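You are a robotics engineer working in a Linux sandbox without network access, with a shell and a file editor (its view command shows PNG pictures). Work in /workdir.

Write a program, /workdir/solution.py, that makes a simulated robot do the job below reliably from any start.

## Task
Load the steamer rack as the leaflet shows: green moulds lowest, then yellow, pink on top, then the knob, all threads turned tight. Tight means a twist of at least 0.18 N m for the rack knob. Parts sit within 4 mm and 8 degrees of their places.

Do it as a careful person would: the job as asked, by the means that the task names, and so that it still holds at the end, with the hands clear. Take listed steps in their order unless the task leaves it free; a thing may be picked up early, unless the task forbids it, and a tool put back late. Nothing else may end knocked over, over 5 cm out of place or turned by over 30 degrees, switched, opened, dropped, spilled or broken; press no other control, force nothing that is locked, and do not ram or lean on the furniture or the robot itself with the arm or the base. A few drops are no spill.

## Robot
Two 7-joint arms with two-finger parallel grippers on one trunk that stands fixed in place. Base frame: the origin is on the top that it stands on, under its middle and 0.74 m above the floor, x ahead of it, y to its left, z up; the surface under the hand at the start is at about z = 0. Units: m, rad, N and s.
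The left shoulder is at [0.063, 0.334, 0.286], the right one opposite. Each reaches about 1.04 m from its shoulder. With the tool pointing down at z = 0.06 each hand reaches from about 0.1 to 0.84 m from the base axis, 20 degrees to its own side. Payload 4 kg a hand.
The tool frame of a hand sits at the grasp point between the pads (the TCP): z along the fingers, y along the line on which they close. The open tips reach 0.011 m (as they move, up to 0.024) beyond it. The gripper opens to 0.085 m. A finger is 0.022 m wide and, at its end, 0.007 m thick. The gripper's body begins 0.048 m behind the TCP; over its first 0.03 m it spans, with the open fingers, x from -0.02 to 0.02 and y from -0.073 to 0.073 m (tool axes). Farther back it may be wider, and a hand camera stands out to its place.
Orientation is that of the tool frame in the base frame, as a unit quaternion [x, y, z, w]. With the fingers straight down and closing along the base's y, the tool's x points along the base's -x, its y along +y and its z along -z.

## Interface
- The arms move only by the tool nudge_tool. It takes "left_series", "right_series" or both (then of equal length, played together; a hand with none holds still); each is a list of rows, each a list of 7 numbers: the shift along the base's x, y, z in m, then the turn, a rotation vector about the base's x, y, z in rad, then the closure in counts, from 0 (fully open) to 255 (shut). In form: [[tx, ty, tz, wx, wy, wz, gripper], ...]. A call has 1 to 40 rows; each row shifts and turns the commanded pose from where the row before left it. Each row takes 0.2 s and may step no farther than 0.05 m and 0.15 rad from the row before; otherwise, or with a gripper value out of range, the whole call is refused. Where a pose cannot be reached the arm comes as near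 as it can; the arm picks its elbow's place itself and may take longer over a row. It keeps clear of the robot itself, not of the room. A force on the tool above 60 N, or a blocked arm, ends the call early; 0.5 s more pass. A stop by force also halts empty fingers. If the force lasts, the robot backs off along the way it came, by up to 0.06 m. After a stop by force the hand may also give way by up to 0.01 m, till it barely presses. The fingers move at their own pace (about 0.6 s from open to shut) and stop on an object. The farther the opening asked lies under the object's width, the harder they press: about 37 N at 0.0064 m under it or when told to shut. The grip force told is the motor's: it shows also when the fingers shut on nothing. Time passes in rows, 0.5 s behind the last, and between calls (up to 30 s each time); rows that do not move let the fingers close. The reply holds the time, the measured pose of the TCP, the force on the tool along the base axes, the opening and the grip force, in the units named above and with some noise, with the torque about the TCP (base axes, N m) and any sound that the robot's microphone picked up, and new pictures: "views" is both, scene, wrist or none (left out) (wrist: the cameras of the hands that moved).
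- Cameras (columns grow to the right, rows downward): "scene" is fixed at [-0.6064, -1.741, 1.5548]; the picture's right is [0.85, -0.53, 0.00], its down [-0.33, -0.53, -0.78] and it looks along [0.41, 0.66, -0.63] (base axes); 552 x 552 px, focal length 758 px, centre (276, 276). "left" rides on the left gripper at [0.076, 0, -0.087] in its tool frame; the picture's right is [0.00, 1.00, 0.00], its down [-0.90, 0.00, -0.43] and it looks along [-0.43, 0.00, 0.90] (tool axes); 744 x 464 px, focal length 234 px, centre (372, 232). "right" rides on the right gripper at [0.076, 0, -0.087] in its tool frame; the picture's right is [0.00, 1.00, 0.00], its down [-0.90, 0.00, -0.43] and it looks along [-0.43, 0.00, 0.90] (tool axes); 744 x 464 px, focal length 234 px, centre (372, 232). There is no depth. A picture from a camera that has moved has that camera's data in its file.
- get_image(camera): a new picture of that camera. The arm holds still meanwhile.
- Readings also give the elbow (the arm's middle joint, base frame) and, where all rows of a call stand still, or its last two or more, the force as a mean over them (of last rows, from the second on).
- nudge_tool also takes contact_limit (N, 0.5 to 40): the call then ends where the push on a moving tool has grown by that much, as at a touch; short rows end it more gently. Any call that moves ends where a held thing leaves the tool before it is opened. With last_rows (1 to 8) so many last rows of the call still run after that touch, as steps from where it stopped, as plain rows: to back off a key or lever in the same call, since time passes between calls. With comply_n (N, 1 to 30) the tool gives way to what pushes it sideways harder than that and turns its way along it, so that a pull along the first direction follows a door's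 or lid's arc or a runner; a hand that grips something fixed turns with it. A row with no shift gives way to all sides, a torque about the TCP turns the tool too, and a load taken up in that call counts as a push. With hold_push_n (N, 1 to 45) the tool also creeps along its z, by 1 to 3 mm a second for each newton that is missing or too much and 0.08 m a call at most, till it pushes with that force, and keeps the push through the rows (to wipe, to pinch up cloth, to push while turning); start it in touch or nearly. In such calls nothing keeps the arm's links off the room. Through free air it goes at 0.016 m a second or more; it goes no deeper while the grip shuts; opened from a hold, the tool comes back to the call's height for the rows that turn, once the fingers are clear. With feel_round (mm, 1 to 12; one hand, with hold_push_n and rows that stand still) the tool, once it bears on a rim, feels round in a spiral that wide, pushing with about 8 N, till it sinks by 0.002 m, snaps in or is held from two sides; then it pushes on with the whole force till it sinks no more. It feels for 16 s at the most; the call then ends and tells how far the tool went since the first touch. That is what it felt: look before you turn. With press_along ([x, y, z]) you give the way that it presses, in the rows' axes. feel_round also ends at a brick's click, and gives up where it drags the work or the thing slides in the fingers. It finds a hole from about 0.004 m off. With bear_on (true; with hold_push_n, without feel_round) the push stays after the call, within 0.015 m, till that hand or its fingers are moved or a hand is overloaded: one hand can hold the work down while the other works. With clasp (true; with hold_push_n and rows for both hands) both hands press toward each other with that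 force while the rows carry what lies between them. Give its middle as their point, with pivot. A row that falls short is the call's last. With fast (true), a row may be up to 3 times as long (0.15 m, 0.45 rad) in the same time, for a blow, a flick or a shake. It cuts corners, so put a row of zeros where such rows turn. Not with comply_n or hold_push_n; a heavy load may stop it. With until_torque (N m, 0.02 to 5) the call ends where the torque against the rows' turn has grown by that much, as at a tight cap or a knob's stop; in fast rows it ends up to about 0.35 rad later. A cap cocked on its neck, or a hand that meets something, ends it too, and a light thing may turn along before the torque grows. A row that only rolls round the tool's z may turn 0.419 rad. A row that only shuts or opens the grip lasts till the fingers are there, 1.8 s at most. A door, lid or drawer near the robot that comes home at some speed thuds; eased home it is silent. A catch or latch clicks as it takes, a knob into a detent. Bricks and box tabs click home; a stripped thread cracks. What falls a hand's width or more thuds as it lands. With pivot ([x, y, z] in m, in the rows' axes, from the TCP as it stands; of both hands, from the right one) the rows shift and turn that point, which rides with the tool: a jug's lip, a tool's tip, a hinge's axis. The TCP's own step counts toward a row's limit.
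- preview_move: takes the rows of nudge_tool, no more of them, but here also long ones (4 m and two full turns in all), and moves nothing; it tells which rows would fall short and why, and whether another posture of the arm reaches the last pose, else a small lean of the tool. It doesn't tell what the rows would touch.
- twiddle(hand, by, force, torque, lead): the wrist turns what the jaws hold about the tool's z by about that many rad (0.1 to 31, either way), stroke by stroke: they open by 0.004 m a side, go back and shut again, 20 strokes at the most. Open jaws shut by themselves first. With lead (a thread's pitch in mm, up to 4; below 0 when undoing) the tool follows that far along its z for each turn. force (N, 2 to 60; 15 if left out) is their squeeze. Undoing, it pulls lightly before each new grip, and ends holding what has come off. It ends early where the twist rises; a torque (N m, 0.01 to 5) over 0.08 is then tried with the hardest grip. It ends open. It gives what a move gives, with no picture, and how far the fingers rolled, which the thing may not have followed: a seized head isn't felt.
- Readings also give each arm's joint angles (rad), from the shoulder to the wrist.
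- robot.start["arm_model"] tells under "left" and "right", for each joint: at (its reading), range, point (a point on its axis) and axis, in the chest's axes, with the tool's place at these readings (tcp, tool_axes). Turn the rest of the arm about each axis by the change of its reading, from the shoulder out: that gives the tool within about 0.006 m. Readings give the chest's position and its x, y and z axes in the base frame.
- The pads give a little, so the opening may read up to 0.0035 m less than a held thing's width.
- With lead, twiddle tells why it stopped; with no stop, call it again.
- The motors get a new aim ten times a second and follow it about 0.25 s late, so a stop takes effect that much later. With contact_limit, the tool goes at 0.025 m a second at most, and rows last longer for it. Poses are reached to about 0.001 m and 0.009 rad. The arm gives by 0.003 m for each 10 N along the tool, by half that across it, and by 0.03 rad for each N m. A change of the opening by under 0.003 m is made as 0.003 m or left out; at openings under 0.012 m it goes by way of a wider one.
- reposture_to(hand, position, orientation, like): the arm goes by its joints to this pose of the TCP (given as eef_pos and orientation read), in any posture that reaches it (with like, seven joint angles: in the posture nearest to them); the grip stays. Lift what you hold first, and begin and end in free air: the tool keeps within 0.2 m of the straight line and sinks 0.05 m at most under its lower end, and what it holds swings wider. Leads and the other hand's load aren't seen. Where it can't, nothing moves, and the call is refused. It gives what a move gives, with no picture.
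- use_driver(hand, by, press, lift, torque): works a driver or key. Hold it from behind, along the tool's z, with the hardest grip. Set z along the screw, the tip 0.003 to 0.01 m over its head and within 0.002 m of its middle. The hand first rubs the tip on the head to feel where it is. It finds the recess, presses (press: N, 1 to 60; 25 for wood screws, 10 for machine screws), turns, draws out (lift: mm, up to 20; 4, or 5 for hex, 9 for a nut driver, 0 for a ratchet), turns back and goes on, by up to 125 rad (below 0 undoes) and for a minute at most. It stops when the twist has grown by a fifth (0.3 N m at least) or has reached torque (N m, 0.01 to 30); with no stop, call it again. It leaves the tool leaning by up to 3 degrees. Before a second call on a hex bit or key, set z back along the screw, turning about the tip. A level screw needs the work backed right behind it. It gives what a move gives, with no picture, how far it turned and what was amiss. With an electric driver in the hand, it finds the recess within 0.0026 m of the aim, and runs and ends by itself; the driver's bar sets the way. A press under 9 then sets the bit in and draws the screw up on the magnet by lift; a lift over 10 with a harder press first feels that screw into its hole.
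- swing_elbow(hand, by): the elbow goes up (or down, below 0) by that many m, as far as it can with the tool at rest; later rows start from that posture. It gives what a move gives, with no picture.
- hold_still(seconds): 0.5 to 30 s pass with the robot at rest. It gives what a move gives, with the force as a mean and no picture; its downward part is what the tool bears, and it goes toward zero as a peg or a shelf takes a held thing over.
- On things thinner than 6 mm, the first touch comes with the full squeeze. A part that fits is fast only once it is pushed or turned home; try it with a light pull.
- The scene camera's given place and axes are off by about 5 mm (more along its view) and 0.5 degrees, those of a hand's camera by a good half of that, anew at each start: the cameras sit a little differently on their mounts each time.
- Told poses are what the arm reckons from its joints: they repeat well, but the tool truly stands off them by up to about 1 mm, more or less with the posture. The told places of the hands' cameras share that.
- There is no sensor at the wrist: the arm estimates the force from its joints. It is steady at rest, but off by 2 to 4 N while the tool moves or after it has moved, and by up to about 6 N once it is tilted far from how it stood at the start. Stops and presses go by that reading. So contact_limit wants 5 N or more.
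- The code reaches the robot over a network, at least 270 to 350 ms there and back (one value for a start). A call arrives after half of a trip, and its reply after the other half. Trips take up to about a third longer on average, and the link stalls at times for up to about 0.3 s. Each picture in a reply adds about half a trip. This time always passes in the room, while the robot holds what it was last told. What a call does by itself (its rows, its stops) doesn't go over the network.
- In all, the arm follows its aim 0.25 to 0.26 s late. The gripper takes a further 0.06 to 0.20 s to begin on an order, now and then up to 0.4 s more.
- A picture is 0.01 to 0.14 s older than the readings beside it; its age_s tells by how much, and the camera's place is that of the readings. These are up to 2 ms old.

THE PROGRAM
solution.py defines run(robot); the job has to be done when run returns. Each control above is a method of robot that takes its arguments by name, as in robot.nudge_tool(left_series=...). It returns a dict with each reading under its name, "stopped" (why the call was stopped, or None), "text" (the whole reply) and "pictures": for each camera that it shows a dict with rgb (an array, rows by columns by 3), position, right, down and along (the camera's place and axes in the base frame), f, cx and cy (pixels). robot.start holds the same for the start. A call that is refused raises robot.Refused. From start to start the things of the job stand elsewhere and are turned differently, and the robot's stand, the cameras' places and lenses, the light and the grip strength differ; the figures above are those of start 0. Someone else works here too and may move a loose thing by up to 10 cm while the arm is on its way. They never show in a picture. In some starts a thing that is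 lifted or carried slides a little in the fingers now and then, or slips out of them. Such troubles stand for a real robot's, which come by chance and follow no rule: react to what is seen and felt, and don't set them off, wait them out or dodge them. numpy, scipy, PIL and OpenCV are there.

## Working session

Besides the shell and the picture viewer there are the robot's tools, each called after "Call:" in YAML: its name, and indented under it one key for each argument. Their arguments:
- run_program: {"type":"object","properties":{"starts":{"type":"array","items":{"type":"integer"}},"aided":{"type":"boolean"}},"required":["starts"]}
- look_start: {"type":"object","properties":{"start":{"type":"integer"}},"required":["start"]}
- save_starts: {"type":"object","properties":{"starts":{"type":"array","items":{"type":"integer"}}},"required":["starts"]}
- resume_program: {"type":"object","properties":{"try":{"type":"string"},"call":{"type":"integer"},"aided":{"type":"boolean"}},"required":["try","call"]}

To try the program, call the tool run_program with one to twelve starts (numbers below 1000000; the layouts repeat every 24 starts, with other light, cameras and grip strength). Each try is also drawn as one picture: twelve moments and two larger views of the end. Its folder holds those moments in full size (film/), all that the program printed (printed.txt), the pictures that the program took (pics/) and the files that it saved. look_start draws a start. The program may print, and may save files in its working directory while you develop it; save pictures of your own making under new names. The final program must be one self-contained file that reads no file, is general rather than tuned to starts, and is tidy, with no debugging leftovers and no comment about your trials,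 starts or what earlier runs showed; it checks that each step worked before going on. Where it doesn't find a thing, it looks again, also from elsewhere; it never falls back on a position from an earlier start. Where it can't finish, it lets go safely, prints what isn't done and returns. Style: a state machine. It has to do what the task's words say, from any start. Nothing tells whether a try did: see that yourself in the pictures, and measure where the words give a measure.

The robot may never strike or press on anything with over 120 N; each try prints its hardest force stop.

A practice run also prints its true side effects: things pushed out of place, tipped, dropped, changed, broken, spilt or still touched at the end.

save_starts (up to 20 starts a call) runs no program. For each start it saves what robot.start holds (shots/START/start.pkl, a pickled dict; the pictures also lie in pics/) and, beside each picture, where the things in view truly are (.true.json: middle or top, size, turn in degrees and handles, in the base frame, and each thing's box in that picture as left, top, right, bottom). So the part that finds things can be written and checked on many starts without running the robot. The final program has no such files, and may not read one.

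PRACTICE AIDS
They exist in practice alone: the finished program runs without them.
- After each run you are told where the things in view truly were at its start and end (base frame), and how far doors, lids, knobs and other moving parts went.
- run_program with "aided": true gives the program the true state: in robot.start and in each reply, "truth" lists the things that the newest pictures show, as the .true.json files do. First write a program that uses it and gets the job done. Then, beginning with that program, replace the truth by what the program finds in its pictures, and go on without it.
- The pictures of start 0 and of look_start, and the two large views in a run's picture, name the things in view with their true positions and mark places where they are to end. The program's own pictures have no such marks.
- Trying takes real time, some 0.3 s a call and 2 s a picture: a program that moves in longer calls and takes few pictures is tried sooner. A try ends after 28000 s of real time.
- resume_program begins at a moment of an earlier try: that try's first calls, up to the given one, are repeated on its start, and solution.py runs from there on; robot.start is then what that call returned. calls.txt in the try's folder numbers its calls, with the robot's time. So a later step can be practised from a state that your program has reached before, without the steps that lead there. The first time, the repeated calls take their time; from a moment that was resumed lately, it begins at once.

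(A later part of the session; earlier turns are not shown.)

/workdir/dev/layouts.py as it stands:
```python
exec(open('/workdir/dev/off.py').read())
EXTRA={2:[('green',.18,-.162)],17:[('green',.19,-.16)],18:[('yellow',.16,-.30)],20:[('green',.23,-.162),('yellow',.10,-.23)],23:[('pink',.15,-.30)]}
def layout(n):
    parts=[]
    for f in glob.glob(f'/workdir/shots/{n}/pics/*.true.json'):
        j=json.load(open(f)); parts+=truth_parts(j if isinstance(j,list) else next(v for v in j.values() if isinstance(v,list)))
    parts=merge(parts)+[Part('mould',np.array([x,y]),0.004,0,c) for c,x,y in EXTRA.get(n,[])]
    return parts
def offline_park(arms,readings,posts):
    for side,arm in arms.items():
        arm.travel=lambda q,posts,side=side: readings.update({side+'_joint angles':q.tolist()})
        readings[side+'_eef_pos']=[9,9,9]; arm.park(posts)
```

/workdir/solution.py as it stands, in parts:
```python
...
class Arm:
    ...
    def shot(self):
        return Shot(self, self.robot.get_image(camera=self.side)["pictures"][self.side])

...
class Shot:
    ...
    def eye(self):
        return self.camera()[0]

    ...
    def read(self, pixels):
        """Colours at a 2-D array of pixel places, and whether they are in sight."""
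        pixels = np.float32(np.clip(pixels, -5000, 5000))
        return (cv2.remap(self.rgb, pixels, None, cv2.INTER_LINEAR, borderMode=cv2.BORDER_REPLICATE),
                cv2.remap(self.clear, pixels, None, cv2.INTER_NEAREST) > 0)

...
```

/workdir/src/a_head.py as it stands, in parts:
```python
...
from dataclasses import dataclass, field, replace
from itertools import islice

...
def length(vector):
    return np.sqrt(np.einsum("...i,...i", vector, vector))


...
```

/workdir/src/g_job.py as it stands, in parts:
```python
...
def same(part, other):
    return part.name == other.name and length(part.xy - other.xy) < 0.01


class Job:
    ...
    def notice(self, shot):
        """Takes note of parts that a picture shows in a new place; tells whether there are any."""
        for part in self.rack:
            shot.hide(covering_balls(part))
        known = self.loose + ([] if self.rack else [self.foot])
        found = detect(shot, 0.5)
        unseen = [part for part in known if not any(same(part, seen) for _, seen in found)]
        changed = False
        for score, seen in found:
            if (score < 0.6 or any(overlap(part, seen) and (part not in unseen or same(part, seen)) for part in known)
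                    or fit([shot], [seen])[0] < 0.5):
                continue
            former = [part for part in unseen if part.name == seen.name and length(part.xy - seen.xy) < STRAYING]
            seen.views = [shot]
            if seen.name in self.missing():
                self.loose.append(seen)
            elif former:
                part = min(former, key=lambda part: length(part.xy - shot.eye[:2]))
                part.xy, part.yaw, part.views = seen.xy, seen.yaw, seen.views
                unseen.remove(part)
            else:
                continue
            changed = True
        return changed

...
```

```bash
cd /workdir && sed -n 295,340p src/c_arm.py; cat src/d_vision.py src/e_fit.py
```

```text
        reach, start, target = Reach.of(q), route[-1], return_route[-1]
        before, after = legs_between(route), legs_between(return_route[::-1])
        unturned = start[3] + self.bearing_change(start, target)
        rolls = {by: abs(q[6] + self.winding(by)) for by in wrap(target[3] - unturned) + TAU * np.arange(-1, 2)}
        for by in sorted((by for by in rolls if rolls[by] < 3.8), key=rolls.get):
            end = np.r_[target[:3], unturned + by, target[4]]
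            for path in islice(self.plain_paths(start, end, posts, self.outset(reach, posts).min()), 1 if before or after else 3):
                there = self.rehearse(reach, legs_of(path), posts)
                done = there and self.rehearse(there, after + aim.onward, posts)
                if done:
                    return Way(aim, before + legs_of(path) + after, aim.cost + done.cost.min() + 0.1 * len(before))
                if there:
                    break
        return None

    def detour_to(self, aims, posts, patience):
        """Grows routes from the arm and from the aims in turn, and tries to join those that come close."""
        out, back = Detours(self, [Aim(self.pose, [], self.q[None], 0.0)], posts), Detours(self, aims, posts)
        for count in range(patience):
            outs, backs = (np.arange(len(out.q)), back.grow(out.q)) if count % 2 else (out.grow(back.q), np.arange(len(back.q)))
            gaps = apart(out.q[outs], back.q[backs])
            guess = np.where(gaps < 2, gaps + 0.3 * (out.cost[outs, None] + back.cost[backs]), np.inf)
            for _ in range(3):
                if np.isfinite(guess).any():
                    row, column = np.unravel_index(guess.argmin(), guess.shape)
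                    guess[row], guess[:, column], i, k = np.inf, np.inf, outs[row], backs[column]
                    way = self.completed(out.q[i], out.routes[i], back.routes[k], back.aims[k], posts)
                    if way:
                        return way
        return None

    def way_to(self, aims, posts, patience):
        """The cheapest way found to one of these aims, which come the likeliest first; or None."""
        tried, ways = [], []
        for aim in aims:
            tried.append(aim)
            ways += filter(None, [self.completed(self.q, self.pose[None], aim.pose[None], aim, posts)])
            if ways and min(way.cost for way in ways) < aim.cost + 0.8 + 0.3 * len(tried):
                break
        if tried and not ways:
            return self.detour_to(tried, posts, patience)
        return min(ways, key=lambda way: way.cost, default=None)

    # -- moves

    def call(self, control, **arguments):
# ------------------------------------------------------------------------------------ pictures

class Shot:
    """A hand camera's picture, and which of its pixels the robot itself does not hide."""

    def __init__(self, arm, picture):
        self.arm = arm
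        self.origin = np.array(picture["position"])
        self.frame = Rotation.from_matrix(np.column_stack([picture[k] for k in ("right", "down", "along")])).as_matrix()
        self.focal, self.centre = picture["f"], np.array([picture["cx"], picture["cy"]]) - 0.5
        self.rgb = cv2.GaussianBlur(np.asarray(picture["rgb"], np.float32), (0, 0), 0.7)
        self.clear = np.ones(self.rgb.shape[:2], np.uint8)
        self.hide(carried(finger_balls(arm.opening), arm.position, arm.axes))
        self.hide([(x, y, z, radius) for x, y, radius, bottom, top in (arm.column, arm.other.column, *Room.MAST)
                   for z in np.arange(bottom, min(top, self.origin[2]), radius / 2)])
        self.rgb *= 170 / np.percentile(self.rgb[self.clear > 0].max(-1), 70)

    def camera(self, mount=None):
        mount = self.arm.mount if mount is None else mount
        return self.origin + self.frame @ mount[:3], self.frame @ Rotation.from_rotvec(mount[3:]).as_matrix()

    @property
    def eye(self):
        return self.camera()[0]

    def project(self, points, mount=None):
        eye, frame = self.camera(mount)
        rays = (points - eye) @ frame
        return self.centre + self.focal * rays[..., :2] / np.maximum(rays[..., 2:], 1e-3)

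    def hide(self, balls):
        around = heading(np.arange(12) * TAU / 12)
        for ball in np.asarray(balls):
            ray = ball[:3] - self.eye
            if ray @ self.frame[:, 2] > 1.5 * ball[3]:
                across = np.linalg.svd(ray[None])[2][1:]
                rim = self.project(ball[:3] + 1.1 * ball[3] * around @ across)
                cv2.fillConvexPoly(self.clear, np.int32(np.clip(np.round(rim), -5000, 5000)), 0)

    def outline(self, xy, z, radius):
        """The pixels round a level circle."""
        rim = np.column_stack([xy + radius * heading(np.arange(36) * TAU / 36), np.full(36, z)])
        return np.int32(np.clip(np.round(self.project(rim)), -5000, 5000))

    def hide_part(self, part):
        """Leaves out what a part covers; one can still look through a plate's holes."""
        cover, radius = np.zeros_like(self.clear), RADIUS[part.kind]
        if part.kind == "plate":
            cv2.fillConvexPoly(cover, self.outline(part.xy, part.base + SHEET, radius), 1)
            for hole in holes(part):
                cv2.fillConvexPoly(cover, self.outline(hole, part.base + SHEET, HOLE_RADIUS), 0)
        else:
            ends = np.vstack([self.outline(part.xy, z, radius) for z in (part.base, part.top)])
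            cv2.fillConvexPoly(cover, cv2.convexHull(ends), 1)
        self.clear[cv2.dilate(cover, np.ones((3, 3), np.uint8)) > 0] = 0

    def read(self, pixels):
        """Colours at a 2-D array of pixel places, and whether they are in sight."""
        pixels = np.float32(np.clip(pixels, -5000, 5000))
        return (cv2.remap(self.rgb, pixels, None, cv2.INTER_LINEAR, borderMode=cv2.BORDER_REPLICATE),
                cv2.remap(self.clear, pixels, None, cv2.INTER_NEAREST) > 0)

    def colours(self, xy, z, radii):
        """The colours on level circles, by radius and by 36 bearings; NaN where hidden."""
        points = xy + np.multiply.outer(radii, heading(np.arange(36) * TAU / 36))
        rgb, seen = self.read(self.project(np.dstack([points, np.full(points.shape[:2], z)])))
        return np.where(seen[..., None], rgb, np.nan)


# -------------------------------------------------------------------------------- finding parts

ROUND_EDGES = {"plate": (0.007, (0.075,)), "foot": (0.0075, (0.069,)), "mould": (0.037, (0.025,)),
               "knob": (0.04, (0.0175,)), "spacer": (0.027, (0.011, 0.0056))}    # height and radii
WIDEST_VIEW = 1.15                                   # tangent of the angle from straight down


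def roundness(shot, z, radii):
    """A map of how much of these level circles shows as an edge, for each place of their middle."""
    pixel = (shot.eye[2] - z) / shot.focal
    steps = np.arange(-round(WIDEST_VIEW * shot.focal), round(WIDEST_VIEW * shot.focal) + 1) * pixel
    grid = np.dstack(np.meshgrid(shot.eye[0] + steps, shot.eye[1] + steps))
    rgb, seen = shot.read(shot.project(np.dstack([grid, np.full(grid.shape[:2], z)])))
    seen = np.float32(cv2.erode(np.uint8(seen), np.ones((3, 3), np.uint8)))
    dx, dy = (cv2.Sobel(rgb, cv2.CV_32F, *order) / 8 for order in ((1, 0), (0, 1)))
    xx, yy, xy = (np.einsum("ijk,ijk->ij", a, b) for a, b in ((dx, dx), (dy, dy), (dx, dy)))
    weight = seen / (xx + yy + 40)
    half = int(max(radii) / pixel) + 5
    offsets = np.dstack(np.meshgrid(*[np.arange(-half, half + 1)] * 2))
    rings = [np.exp(-0.5 * ((length(offsets) - radius / pixel) / 0.9) ** 2) for radius in radii]
    ring = sum(ring / ring.sum() for ring in rings) / len(rings)
    score = (cv2.filter2D((xx - yy) * weight, -1, ring * np.cos(2 * bearing(offsets)))
             + cv2.filter2D(2 * xy * weight, -1, ring * np.sin(2 * bearing(offsets))))
    return grid, score / np.maximum(cv2.filter2D(seen, -1, ring, borderType=cv2.BORDER_CONSTANT), 0.75)


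def colour_name(rgb, share=0.7):
    """The name of the colour that this share of the samples has, if there is one."""
    rgb = rgb[np.isfinite(rgb).all(-1)]
    if len(rgb) < 30:
        return ""
    hue, saturation, _ = cv2.cvtColor(np.float32(rgb[None]), cv2.COLOR_RGB2HSV)[0].T
    even = (saturation > 0.1) & (np.abs(saturation - np.median(saturation)) < 0.08)
    for name, middle, spread in (("green", 110, 40), ("yellow", 47, 22), ("pink", 330, 54)):
        if np.mean(even & (np.abs(wrap(hue - middle, 360)) < spread)) > share:
            return name
    return ""


def hole_pattern(shot, xy, z):
    """How plainly three dark holes show round this place, and the bearing of one of them."""
    grey = shot.colours(xy, z, (0.036, 0.046, 0.056)).mean(-1)
    if np.isfinite(grey).mean() < 0.5:
        return 0.0, 0.0
    wave = np.nanmean((np.nanmean(grey) - grey) * np.exp(3j * np.arange(36) * TAU / 36))
    return abs(wave) / np.nanmean(grey), np.angle(wave) / 3


def identify(shot, kind, xy):
    """The part, if what lies inside a round edge at this place looks like one of its kind."""
    z = ROUND_EDGES[kind][0]
    if kind == "mould":
        colour = colour_name(shot.colours(xy, z, (0.005, 0.011, 0.017)))
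        return Part(kind, xy, TRAY_FLOOR, colour=colour) if colour else None
    if kind == "knob":
        fits = colour_name(shot.colours(xy, z, (0.004, 0.009, 0.014))) == "pink"
        return Part(kind, xy, TRAY_FLOOR / 2) if fits else None
    if kind == "spacer":
        bore, top = shot.colours(xy, z, (0.002, 0.0083)).mean(-1)
        return Part(kind, xy, TRAY_FLOOR / 2) if np.mean(top > 1.1 * bore.mean()) > 0.8 else None
    strength, yaw = hole_pattern(shot, xy, z)
    if kind == "plate":
        return Part(kind, xy, TRAY_FLOOR, yaw) if strength > 0.2 else None
    return Part(kind, xy) if strength < 0.15 else None


def detect(shot, least):
    """The parts on the table that a picture seems to show, each with its score, best first."""
    found = []
    for kind, (z, radii) in ROUND_EDGES.items():         # a part covers those of the kinds after it
        grid, score = roundness(shot, z, radii)
        peaks = (score > least) & (score >= cv2.dilate(score, np.ones((15, 15), np.uint8)))
        for value, xy in sorted(zip(score[peaks], grid[peaks]), key=lambda peak: -peak[0]):
            covered = any(length(xy - part.xy) < RADIUS[part.kind] + RADIUS[kind] / 2
                          and known > min(value - 0.15, 0.55) for known, part in found)
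            part = None if covered else identify(shot, kind, xy)
            if part:
                found.append((value, part))
    return sorted(found, key=lambda entry: -entry[0])


# ------------------------------------------------------------------------------ measuring parts

def circle(radius, z, count, brighter=0, at=(0.0, 0.0), far_only=False):
    """Rows for the points of a level circle: place, outward direction, brighter side, far_only.

    `brighter` is 1 for outside, -1 for inside and 0 if unknown.  A circle that is `far_only`
    shows as an edge only where it faces away from the camera."""
    outward = heading(np.arange(count) * TAU / count)
    return np.column_stack([at + radius * outward, np.tile(z, count), outward,
                            np.tile((0, brighter, far_only), (count, 1))])


RIMS = {"plate": circle(RADIUS["plate"], SHEET, 120, -1), "foot": circle(0.069, 0.0075, 120)}


def plate_circles(filled=()):
    """Rows for a plate's rim, vents and holes; in place of a hole that is filled, the mould's rim shows."""
    rows = [RIMS["plate"][::2]]
    for number, angle in enumerate(np.arange(3) * TAU / 3):
        hole = HOLE_OFFSET * heading(angle)
        rows.append(circle(0.025, MOULD_SEAT, 24, 0, hole) if number in filled else circle(HOLE_RADIUS, SHEET, 24, 1, hole))
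        rows += [circle(VENT_RADIUS, SHEET, 6, 1, out * heading(angle + TAU / 6 + by)) for out, by in VENTS]
    return np.vstack(rows)


CIRCLES = {"plate": plate_circles(), "foot": RIMS["foot"], "mould": circle(0.025, 0.034, 60),
           "knob": np.vstack([circle(0.0161, 0.04, 60), circle(0.018, 0.038, 48, far_only=True)]),
           "spacer": np.vstack([circle(0.011, 0.0255, 36), circle(0.0056, 0.025, 24)])}
DOWN_THE_BORE = {"spacer": np.vstack([circle(0.011, 0.0255, 24), circle(BORE_RADIUS, 0, 48, -1)])}


def placed(rows, state):
    """The points of these rows and their outward directions, for a state (x, y, base, yaw)."""
    spin = turn(2, state[3]).T
    return rows[:, :3] @ spin + state[:3], rows[:, 3:6] @ spin


def find_edges(shot, rows, state, window):
    """Looks across each point of a part's circles for the strongest edge within `window` pixels.

    Gives the rows that have one, its pixel, the way across it, and how many rows were in sight."""
    points, outward = placed(rows, state)
    pixels = shot.project(points)
    along = shot.project(points + 1e-4 * np.cross(UP, outward)) - pixels
    across = along[:, ::-1] * (-1, 1) / (length(along)[:, None] + 1e-12)
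    steps = np.arange(-window - 1, window + 1.01, 0.5)
    rgb, seen = shot.read(pixels[:, None] + steps[:, None] * across[:, None])
    slope = rgb[:, 2:] - rgb[:, :-2]
    strength = np.where(rows[:, 6:7] == 0, length(slope) / math.sqrt(3), rows[:, 6:7] * slope.mean(-1))
    best = (strength[:, 1:-1] * (1 - 0.5 * (steps[2:-2] / window) ** 2)).argmax(1) + 1
    before, peak, after = (strength[np.arange(len(rows)), best + k] for k in (-1, 0, 1))
    offset = steps[best + 1] + 0.25 * (before - after) / np.minimum(before - 2 * peak + after, -1e-6)
    rays = points - shot.eye
    in_sight = (seen.all(1) & (length(rays[:, :2]) < -WIDEST_VIEW * rays[:, 2])
                & ((rows[:, 7] == 0) | ((rays * outward).sum(1) > 0)))
    good = in_sight & (peak > 4) & (peak >= np.maximum(before, after))
    return rows[good], (pixels + offset[:, None] * across)[good], across[good], in_sight.sum()


def fit(shots, parts, windows=(5, 3, 2), height=False, mount=False, circles=CIRCLES):
    """Moves the parts to where their circles match the edges in the pictures.

    With `height` their heights are fitted too, and with `mount` the camera's place on the hand.
    Gives for each part the share of its points in sight that lie on an edge."""
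    arm = shots[0].arm
    free = np.array([1, 1, height, 1])
    for window in windows:
        states = np.array([(*part.xy, part.base, part.yaw) for part in parts])
        edges = [(shot, k, *find_edges(shot, circles[part.kind], states[k], window))
                 for shot in shots for k, part in enumerate(parts)]
        edges = [entry for entry in edges if entry[-1] > 10]

        def misses(change):
            moved = states + change[6:].reshape(-1, 4) * free
            camera = arm.mount + change[:6] if mount else None
            return [((shot.project(placed(rows, moved[k])[0], camera) - pixels) * across).sum(1)
                    for shot, k, rows, pixels, across, _ in edges]

        stiffness = np.r_[np.full(6, 30), np.ravel([(10, 10, 100, 1 if part.kind == "plate" else 1e5) for part in parts])]
        change = least_squares(lambda x: np.concatenate(misses(x) + [x * stiffness]), np.zeros(len(stiffness)),
                               loss="soft_l1", f_scale=window / 8, x_scale=1e-3, max_nfev=8).x
        left_over = misses(change)
        for part, state in zip(parts, states + change[6:].reshape(-1, 4) * free):
            part.xy, part.base, part.yaw = state[:2], state[2], state[3]
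        if mount:
            arm.mount = arm.mount + change[:6]
    matched, in_sight = np.zeros((2, len(parts)))
    for (_, k, *_, count), miss in zip(edges, left_over):
        matched[k] += np.sum(np.abs(miss) < 1.2)
        in_sight[k] += count
    return matched / np.maximum(in_sight, 24)


def contrast(shot, rows, state):
    """How unlike it is outside a part's circles and inside, and how well the brighter side fits; up to 2."""
    points, outward = placed(rows, state)
    rgb, seen = shot.read(shot.project(points[:, None] + np.array([[-0.002], [0.002]]) * outward[:, None]))
    step, seen = rgb[:, 1] - rgb[:, 0], seen.all(1)
    brighter = np.where(rows[:, 6] == 0, length(step) / 2, rows[:, 6] * step.mean(1))
    return np.sum((np.tanh(length(step) / 50) + np.tanh(brighter / 30))[seen]) / max(seen.sum(), 20)


def measure(shot, part, height=False, filled=(), spin=TAU / 6):
    """Moves a part to where it is seen, close to its known place, and gives how well it matches there.

    A plate may have some of its holes filled, and may have turned by as much as `spin`."""
    if part.kind != "plate":
        return fit([shot], [part], (9, 5, 3, 2), height)[0]
    rows = plate_circles(filled)
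    fit([shot], [part], (7, 5, 3, 2), height, circles=RIMS)
    part.yaw += max(np.arange(-spin, spin, 0.025),
                    key=lambda by: contrast(shot, rows, (*part.xy, part.base, part.yaw + by)) - 0.02 * abs(by))
    return fit([shot], [part], (3, 2), height, circles={"plate": rows})[0]


def measure_held(shot, part):
    """The same for a part in the fingers; of a spacer it is the bore's lower end that counts."""
    if part.kind != "spacer":
        return measure(shot, part, height=part.kind != "mould")
    guesses = [replace(part, xy=xy) for xy in (part.xy, *(part.xy + 0.0025 * heading(np.arange(6) * TAU / 6)))]
    matches = [fit([shot], [guess], (4, 3, 2), circles=DOWN_THE_BORE)[0] for guess in guesses]
    part.xy = guesses[np.argmax(matches)].xy
    return max(matches)


def sight_disc(shot, disc, filled, astray):
    """The foot, or a plate with these holes filled, as it is seen at its known height; or None.

    Unless it may have gone astray, it is sought only close to its known place."""
    rim, seen = RIMS[disc.kind][0], replace(disc)
    if astray:
        grid, score = roundness(shot, disc.base + rim[2], rim[:1])
        score[length(grid - disc.xy) > STRAYING] = 0
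        seen.xy = grid[np.unravel_index(score.argmax(), score.shape)]
    match = measure(shot, seen, filled=filled, spin=math.pi if astray else TAU / 6)
    return seen if match > 0.38 and (disc.kind == "plate" or identify(shot, "foot", seen.xy)) else None


def sight_rod(shot, xy):
    """The middle of the rod's tip near a place: an even disc, dark or bright, in a ring of another shade."""
    steps = np.arange(-0.003, 0.003, 0.0001)
    places = np.dstack(np.meshgrid(xy[0] + steps, xy[1] + steps, ROD_TOP)).reshape(-1, 1, 3)
    around = np.column_stack([heading(np.arange(24) * TAU / 24), np.zeros(24)])
    core, disc, ring = (shot.read(shot.project(places + radius * around))[0] for radius in (0.0015, 0.0028, 0.0044))
    score = (np.tanh(length(ring - disc) / 25) - np.tanh(length(disc - core) / 25)).mean(1)
    return places[(score - (length(places[:, 0, :2] - xy) / 0.008) ** 2).argmax(), 0, :2]
```

```bash
cd /workdir && cat dev/dbg.py dev/sim.py dev/par.sh; ls runs | tail -20; ls dev
```

```text
# ---- development harness
import pickle as _pk, time as _tm, traceback as _tb
_LOG = open("log.txt", "w")
def L(*a):
    print(*a, file=_LOG, flush=True)
np.set_printoptions(precision=4, suppress=True, linewidth=200)
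_N = [0, 0]; _SEEN = []; _JOB = [None]
def _shot(self):
    r = self.robot.get_image(camera=self.side); p = r["pictures"][self.side]; _N[0] += 1; _N[1] += 1
    job = _JOB[0]
    d = dict(side=self.side, picture=p, truth=r.get("truth"), mount=self.mount, readings={k: v for k, v in self.readings.items() if k not in ("pictures", "truth", "arm_model")}, state=getattr(job, "_state", ""))
    for k in ("loose", "rack"): d[k] = [(q.kind, q.xy, q.base, q.yaw, q.colour) for q in getattr(job, k)]
    d["foot"] = job.foot and job.foot.xy
    T = job.transfer
    if T: d["move"] = dict(part=(T.part.kind, T.part.xy, T.part.base, T.part.yaw, T.part.colour), goal=(T.goal.kind, T.goal.xy, T.goal.base, T.goal.yaw, T.goal.colour), pick=T.pick)
    _pk.dump(d, open(f"s{_N[0]:03d}.pkl", "wb")); L(f"  #{_N[1]} shot s{_N[0]:03d}", self.side)
    if r.get("truth"):
        for t in r["truth"]:
            if t["name"].split()[-1] in RADIUS and t["centre"][2] < 0.03 or t["name"].endswith("foot"):
                if not any(n == t["name"] and length(np.array(c[:2]) - t["centre"][:2]) < 0.004 for n, c in _SEEN):
                    if job.foot is not None: L("    TRUTH NEW PLACE", t["name"], t["centre"], t.get("yaw"), t.get("tilt"))
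                    _SEEN.append((t["name"], t["centre"]))
    if r.get("truth") and job.foot is not None:
        L("    truth near rack:", [(t["name"].split()[0][:3] + t["name"].split()[-1][:2], t["centre"], t.get("yaw"), t.get("tilt")) for t in r["truth"] if length(np.array(t.get("centre", [9, 9])[:2]) - job.foot.xy) < 0.08][-4:])
    return Shot(self, p)
Arm.shot = _shot
_call = Arm.call
def _c(self, control, **a):
    _call(self, control, **a); r = self.readings; _N[1] += 1
    rows = a.get(self.side + "_series")
    L(f"  #{_N[1]} t{r['t']} {self.side[0]} {len(rows) if rows else 'other'} {({k: v for k, v in a.items() if 'series' not in k and k not in ('position', 'orientation', 'like', 'hand')})} pos {self.position} F {r[self.side + '_contact_force']} M {r[self.side + '_moment']} open {self.opening} grip {r[self.side + '_finger_force']} q {self.q.round(2)} stop {r['stopped']}",
      [l for l in r["text"].split("\n") if not l.startswith(("left_", "right_", "t:", "chest", "truth", "left joints allow", "right joints allow"))][:4] or "")
    _QS.append((_N[1], self.side, self.q))
    return r["stopped"]
_QS = []
Arm.call = _c
_fit = fit
def fit(shots, parts, *a, **k):
    before = [np.r_[p.xy, p.base] for p in parts]; m = _fit(shots, parts, *a, **k)
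    if len(parts) == 1: L(f"  fit {parts[0].name} n{len(shots)} -> {parts[0].xy} base {parts[0].base:.4f} yaw {math.degrees(parts[0].yaw):.1f} d {((np.r_[parts[0].xy, parts[0].base] - before[0]) * 1000).round(1)} match {m.round(2)}")
    else: L(f"  fit {len(parts)} parts match {m.round(2)} mount {(shots[0].arm.mount * 1000).round(1)}")
    return m
def _wrap(name):
    f = getattr(Job, name)
    def g(self):
        _JOB[0] = self; self._state = name; t = _tm.process_time(); L(f"== {name} (rack {len(self.rack)})")
        try: n = f(self)
        except Exception as e:
            L("!! ", name, repr(e))
            if not isinstance(e, Trouble): L(_tb.format_exc())
            raise
        if name == "choose" and n == self.approach: T = self.transfer; L(f"  plan {T.arm.side} {T.part.name} {T.part.xy} -> {T.goal.xy} az {np.degrees(T.pick[3]):.0f}->{np.degrees(T.place[3]):.0f} tilt {np.degrees(T.pick[4]):.0f} cost {self.way.cost:.2f} legs {len(self.way.legs)} cpu {_tm.process_time() - t:.1f}")
        if name == "survey": L("  parts", [(p.name, p.xy.round(4).tolist()) for p in [self.foot] + self.loose if p])
        return n
    g.__name__ = name
    setattr(Job, name, g)
for _n, _f in list(vars(Job).items()):
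    if callable(_f) and _n in ("survey", "choose", "approach", "grasp", "carry", "align", "seat", "release", "check", "tighten", "screw", "recover", "finish", "give_up", "put_back", "unscrew", "search"): _wrap(_n)

_sr = sight_rod
def sight_rod(shot, xy, *a):
    r = _sr(shot, xy, *a); L("  rod", r, ((r - xy) * 1000).round(1)); return r
_nt = Job.notice
def _notice(self, shot):
    c = _nt(self, shot)
    if c: L("  NOTICED", [(p.name, p.xy.round(3).tolist()) for p in [self.foot] + self.loose])
    return c
Job.notice = _notice

_sd = sight_disc
def sight_disc(shot, disc, *a):
    r = _sd(shot, disc, *a); L("  disc", disc.kind, None if r is None else (((r.xy - disc.xy) * 1000).round(1), round(math.degrees(r.yaw - disc.yaw), 1))); return r
_print = print
def print(*a, **k):
    _print(*a, **k)
    if "file" not in k: _print("PRINT", *a, file=_LOG, flush=True)
"""kinematic dry run of the job's planning and motion; no vision"""
exec(open('/workdir/dev/layouts.py').read())
VIEWS=int(os.environ.get('VIEWS',0))
class Sim:
    class Refused(Exception): pass
    def __init__(s,n):
        s.start=pickle.load(open(f'/workdir/shots/{n if os.path.exists(f"/workdir/shots/{n}") else n%24}/start.pkl','rb')); s.t=0; s.sw=0; s.rng=np.random.default_rng(n); s.worst=9; s.trace=[]
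        s.kin={k:Kinematics(s.start['arm_model'][k],np.array(s.start['chest position'])) for k in('left','right')}
        s.q={k:np.array(s.start[k+'_joint angles']) for k in s.kin}
        s.aim={k:(np.array(s.start[k+'_eef_pos']),Rotation.from_quat(s.start[k+'_orientation']).as_matrix()) for k in s.kin}; s.op={k:.085 for k in s.kin}
    def reply(s,k):
        return {k+'_joint angles':s.q[k].tolist(),k+'_eef_pos':s.aim[k][0].tolist(),k+'_orientation':Rotation.from_matrix(s.aim[k][1]).as_quat().tolist(),k+'_opening':s.op[k],k+'_finger_force':30,'stopped':None}
    def nudge_tool(s,left_series=None,right_series=None,**o):
        k='left' if left_series else 'right'
        for r in left_series or right_series:
            assert length(np.array(r[:3]))<=.05 and length(np.array(r[3:6]))<=.15, r
            s.aim[k]=s.aim[k][0]+r[:3],Rotation.from_rotvec(r[3:6]).as_matrix()@s.aim[k][1]
            for _ in range(2): s.q[k]=s.kin[k].step(s.q[k],*s.aim[k])[0]
            s.op[k]=.085*(1-r[6]/255); s.t+=.2; s.trace.append((k,s.q[k]))
        s.t+=.9; return s.reply(k)
    def swing_elbow(s,hand,by):
        kin=s.kin[hand]; q=s.q[hand]; z0=kin.elbow_height(q); by+=s.rng.normal(0,.003)-.003*np.sign(by); s.sw+=1; s.t+=2
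        for _ in range(200):
            J,rise,_,_=kin.jacobian(q); f=np.linalg.svd(J)[0][:,-1]; rate=f@rise
            if abs(rate)<.027*(by>0) or abs(kin.elbow_height(q)-z0)>abs(by): break
            q=kin.step(q+.03*f*np.sign(rate*by),*s.aim[hand])[0]
        s.q[hand]=q; return s.reply(hand)
def dry(n,seed=0,verbose=False):
    sim=Sim(n); job=Job(sim); parts=layout(n%24); line=[]; t0=time.process_time(); rng=np.random.default_rng(seed)
    for name,c in (Counter(STEPS)-Counter(p.name for p in parts)).items():
        for _ in range(c): parts.append(Part('mould',np.array([.05+.07*len(parts)%3,-.5]),0,0,name.split()[0])); line.append('(added)')
    if seed:
        rng=np.random.default_rng([seed,n]); room=Room(); room.fit_round(parts)
        for p in [parts[k] for k in rng.choice(len(parts),int(os.environ.get('MOVED',3)),replace=False)]:
            for _ in range(50):
                xy=p.xy+rng.uniform(.04,.1)*heading(rng.uniform(0,TAU))
                if all(length(xy-o.xy)>RADIUS[p.kind]+RADIUS[o.kind]+.012 for o in parts if o is not p) and min(length(xy-(.063,y)) for y in(.334,-.334,0))>RADIUS[p.kind]+.08 and room.gap(np.array([[*xy,.02,RADIUS[p.kind]]]))[0]>.025: p.xy=xy; line.append(f'[{p.kind[0]}]'); break
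    try:
        job.room.fit_round([p for _,p in detect(Shot(job.arms['left'],sim.start['pictures']['left']),.5) if p.kind=='plate'])
        for v in SURVEY_VIEWS*VIEWS:
            arm=job.arms[v[0]]; t1=sim.t
            try: arm.other.park(job.posts()); arm.stand_over(np.array(v[1]),math.radians(v[2]),job.posts())
            except Trouble as e: line.append(f'VIEW{SURVEY_VIEWS.index(v)}:{str(e)[4:28]}'); continue
            d=abs(math.degrees(wrap(arm.pose[3]-math.radians(v[2])))); line.append(f'{sim.t-t1:.0f}'+(f'v{d:.0f}' if d>20 else ''))
            job.room.fit_round([p for p in parts if length(p.xy-v[1][:2])<.3])
        job.foot=[p for p in parts if p.kind=='foot'][0]; job.loose=[p for p in parts if p.kind!='foot']; job.room.fit_round(parts); line.append(f'survey{sim.t:.0f}s')
        while len(job.rack)<int(os.environ.get('UPTO',15)):
            t1=time.process_time()
            try:
                st=job.choose(); m=job.transfer
                if st!=job.approach: raise Trouble('no way')
                pass; arm=m.arm; t1=time.process_time()-t1
                arm.set_opening(WIDTH[m.part.kind]+PLAY); arm.go(job.way.legs,job.posts(m.part),ahead=m.legs())
            except Trouble as e:
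                if 'no room' not in str(e) or line.count('re')>3: raise
                line.append('re'); continue
            job.loose.remove(m.part); job.vacant.append(m.part)
            arm.move(m.taking()); arm.go(legs_of(m.carry),job.posts(),ahead=[m.placing()]); arm.move(m.placing())
            if len(line)>40: raise Trouble('loop')
            (job.rack if m.goal.racked else job.loose).append(m.goal)
            line.append(f"{m.part.kind[0]}{arm.side[0].upper()}{'' if m.goal.racked else '~'}{job.way.cost:.1f}"+(f'({t1:.0f}s)' if t1>10 else ''))
        job.finish=None
        for arm in job.arms.values(): arm.park(job.posts())
    except Trouble as e:
        line.append(f'FAIL {STEPS[len(job.rack)%15]} {e} '+' '.join(f'{a.side[0]}{a.q.round(1)}' for a in job.arms.values()))
    print(n,f'cpu{time.process_time()-t0:.0f} t{sim.t:.0f} sw{sim.sw}',' '.join(line),flush=True); return job
if __name__=='__main__':
    for a in sys.argv[1:]: dry(*map(int,a.split(':')))
#!/bin/bash
# par.sh out args... : dry runs on two cores
export OMP_NUM_THREADS=1; out=$1; shift; printf '%s\n' "$@" | xargs -P2 -n1 timeout ${TMO:-280} python3 /workdir/dev/sim.py > $out 2>&1; sort -n $out
019_start0
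019_start12
019_start2
019_start7
020_start12
021_start7
022_start7
023_start7
024_start25
024_start26
024_start28
024_start29
024_start30
024_start34
024_start38
024_start41
024_start42
024_start44
024_start45
024_start47
ba1.py
base.py
bent.txt
dbg.py
e1.py
e10.py
e11.py
e2.py
e3.py
e4.py
e5.py
e6.py
e7.py
e8.py
e9.py
fail.py
kin0.py
layouts.py
mont.py
off.py
par.sh
show.py
sim.py
src_v1
src_v2
src_v3
src_v4
t_ba.py
t_col.py
t_det.py
t_disc.py
t_held.py
t_hue.py
t_knob.py
t_mask.py
t_plan.py
t_prof.py
t_rim.py
t_rod.py
t_rod2.py
t_survey.py
t_x.py
t_yaw.py
vis.py
why.py
```

```bash
cd /workdir && cp -r src dev/src_v5 && python3 - <<'E'
import re
p='src/g_job.py'; s=open(p).read()
s=s.replace("""        unseen = [part for part in known if not any(same(part, seen) for _, seen in found)]
        changed = False
""","""        unseen = [part for part in known if not any(same(part, seen) for _, seen in found)]
        for part, (_, seen) in product(self.loose, found):
            if same(part, seen) and length(seen.xy - shot.eye[:2]) < 0.02:       # it is seen best from straight above
                part.xy = seen.xy
        changed = False
""")
open(p,'w').write(s)
p='src/a_head.py'; s=open(p).read()
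s=s.replace("from itertools import islice","from itertools import islice, product")
open(p,'w').write(s)
E
cat src/*.py dev/dbg.py > solution.py && python3 -c "import ast;ast.parse(open('solution.py').read())"
```

```text
(no output)
```

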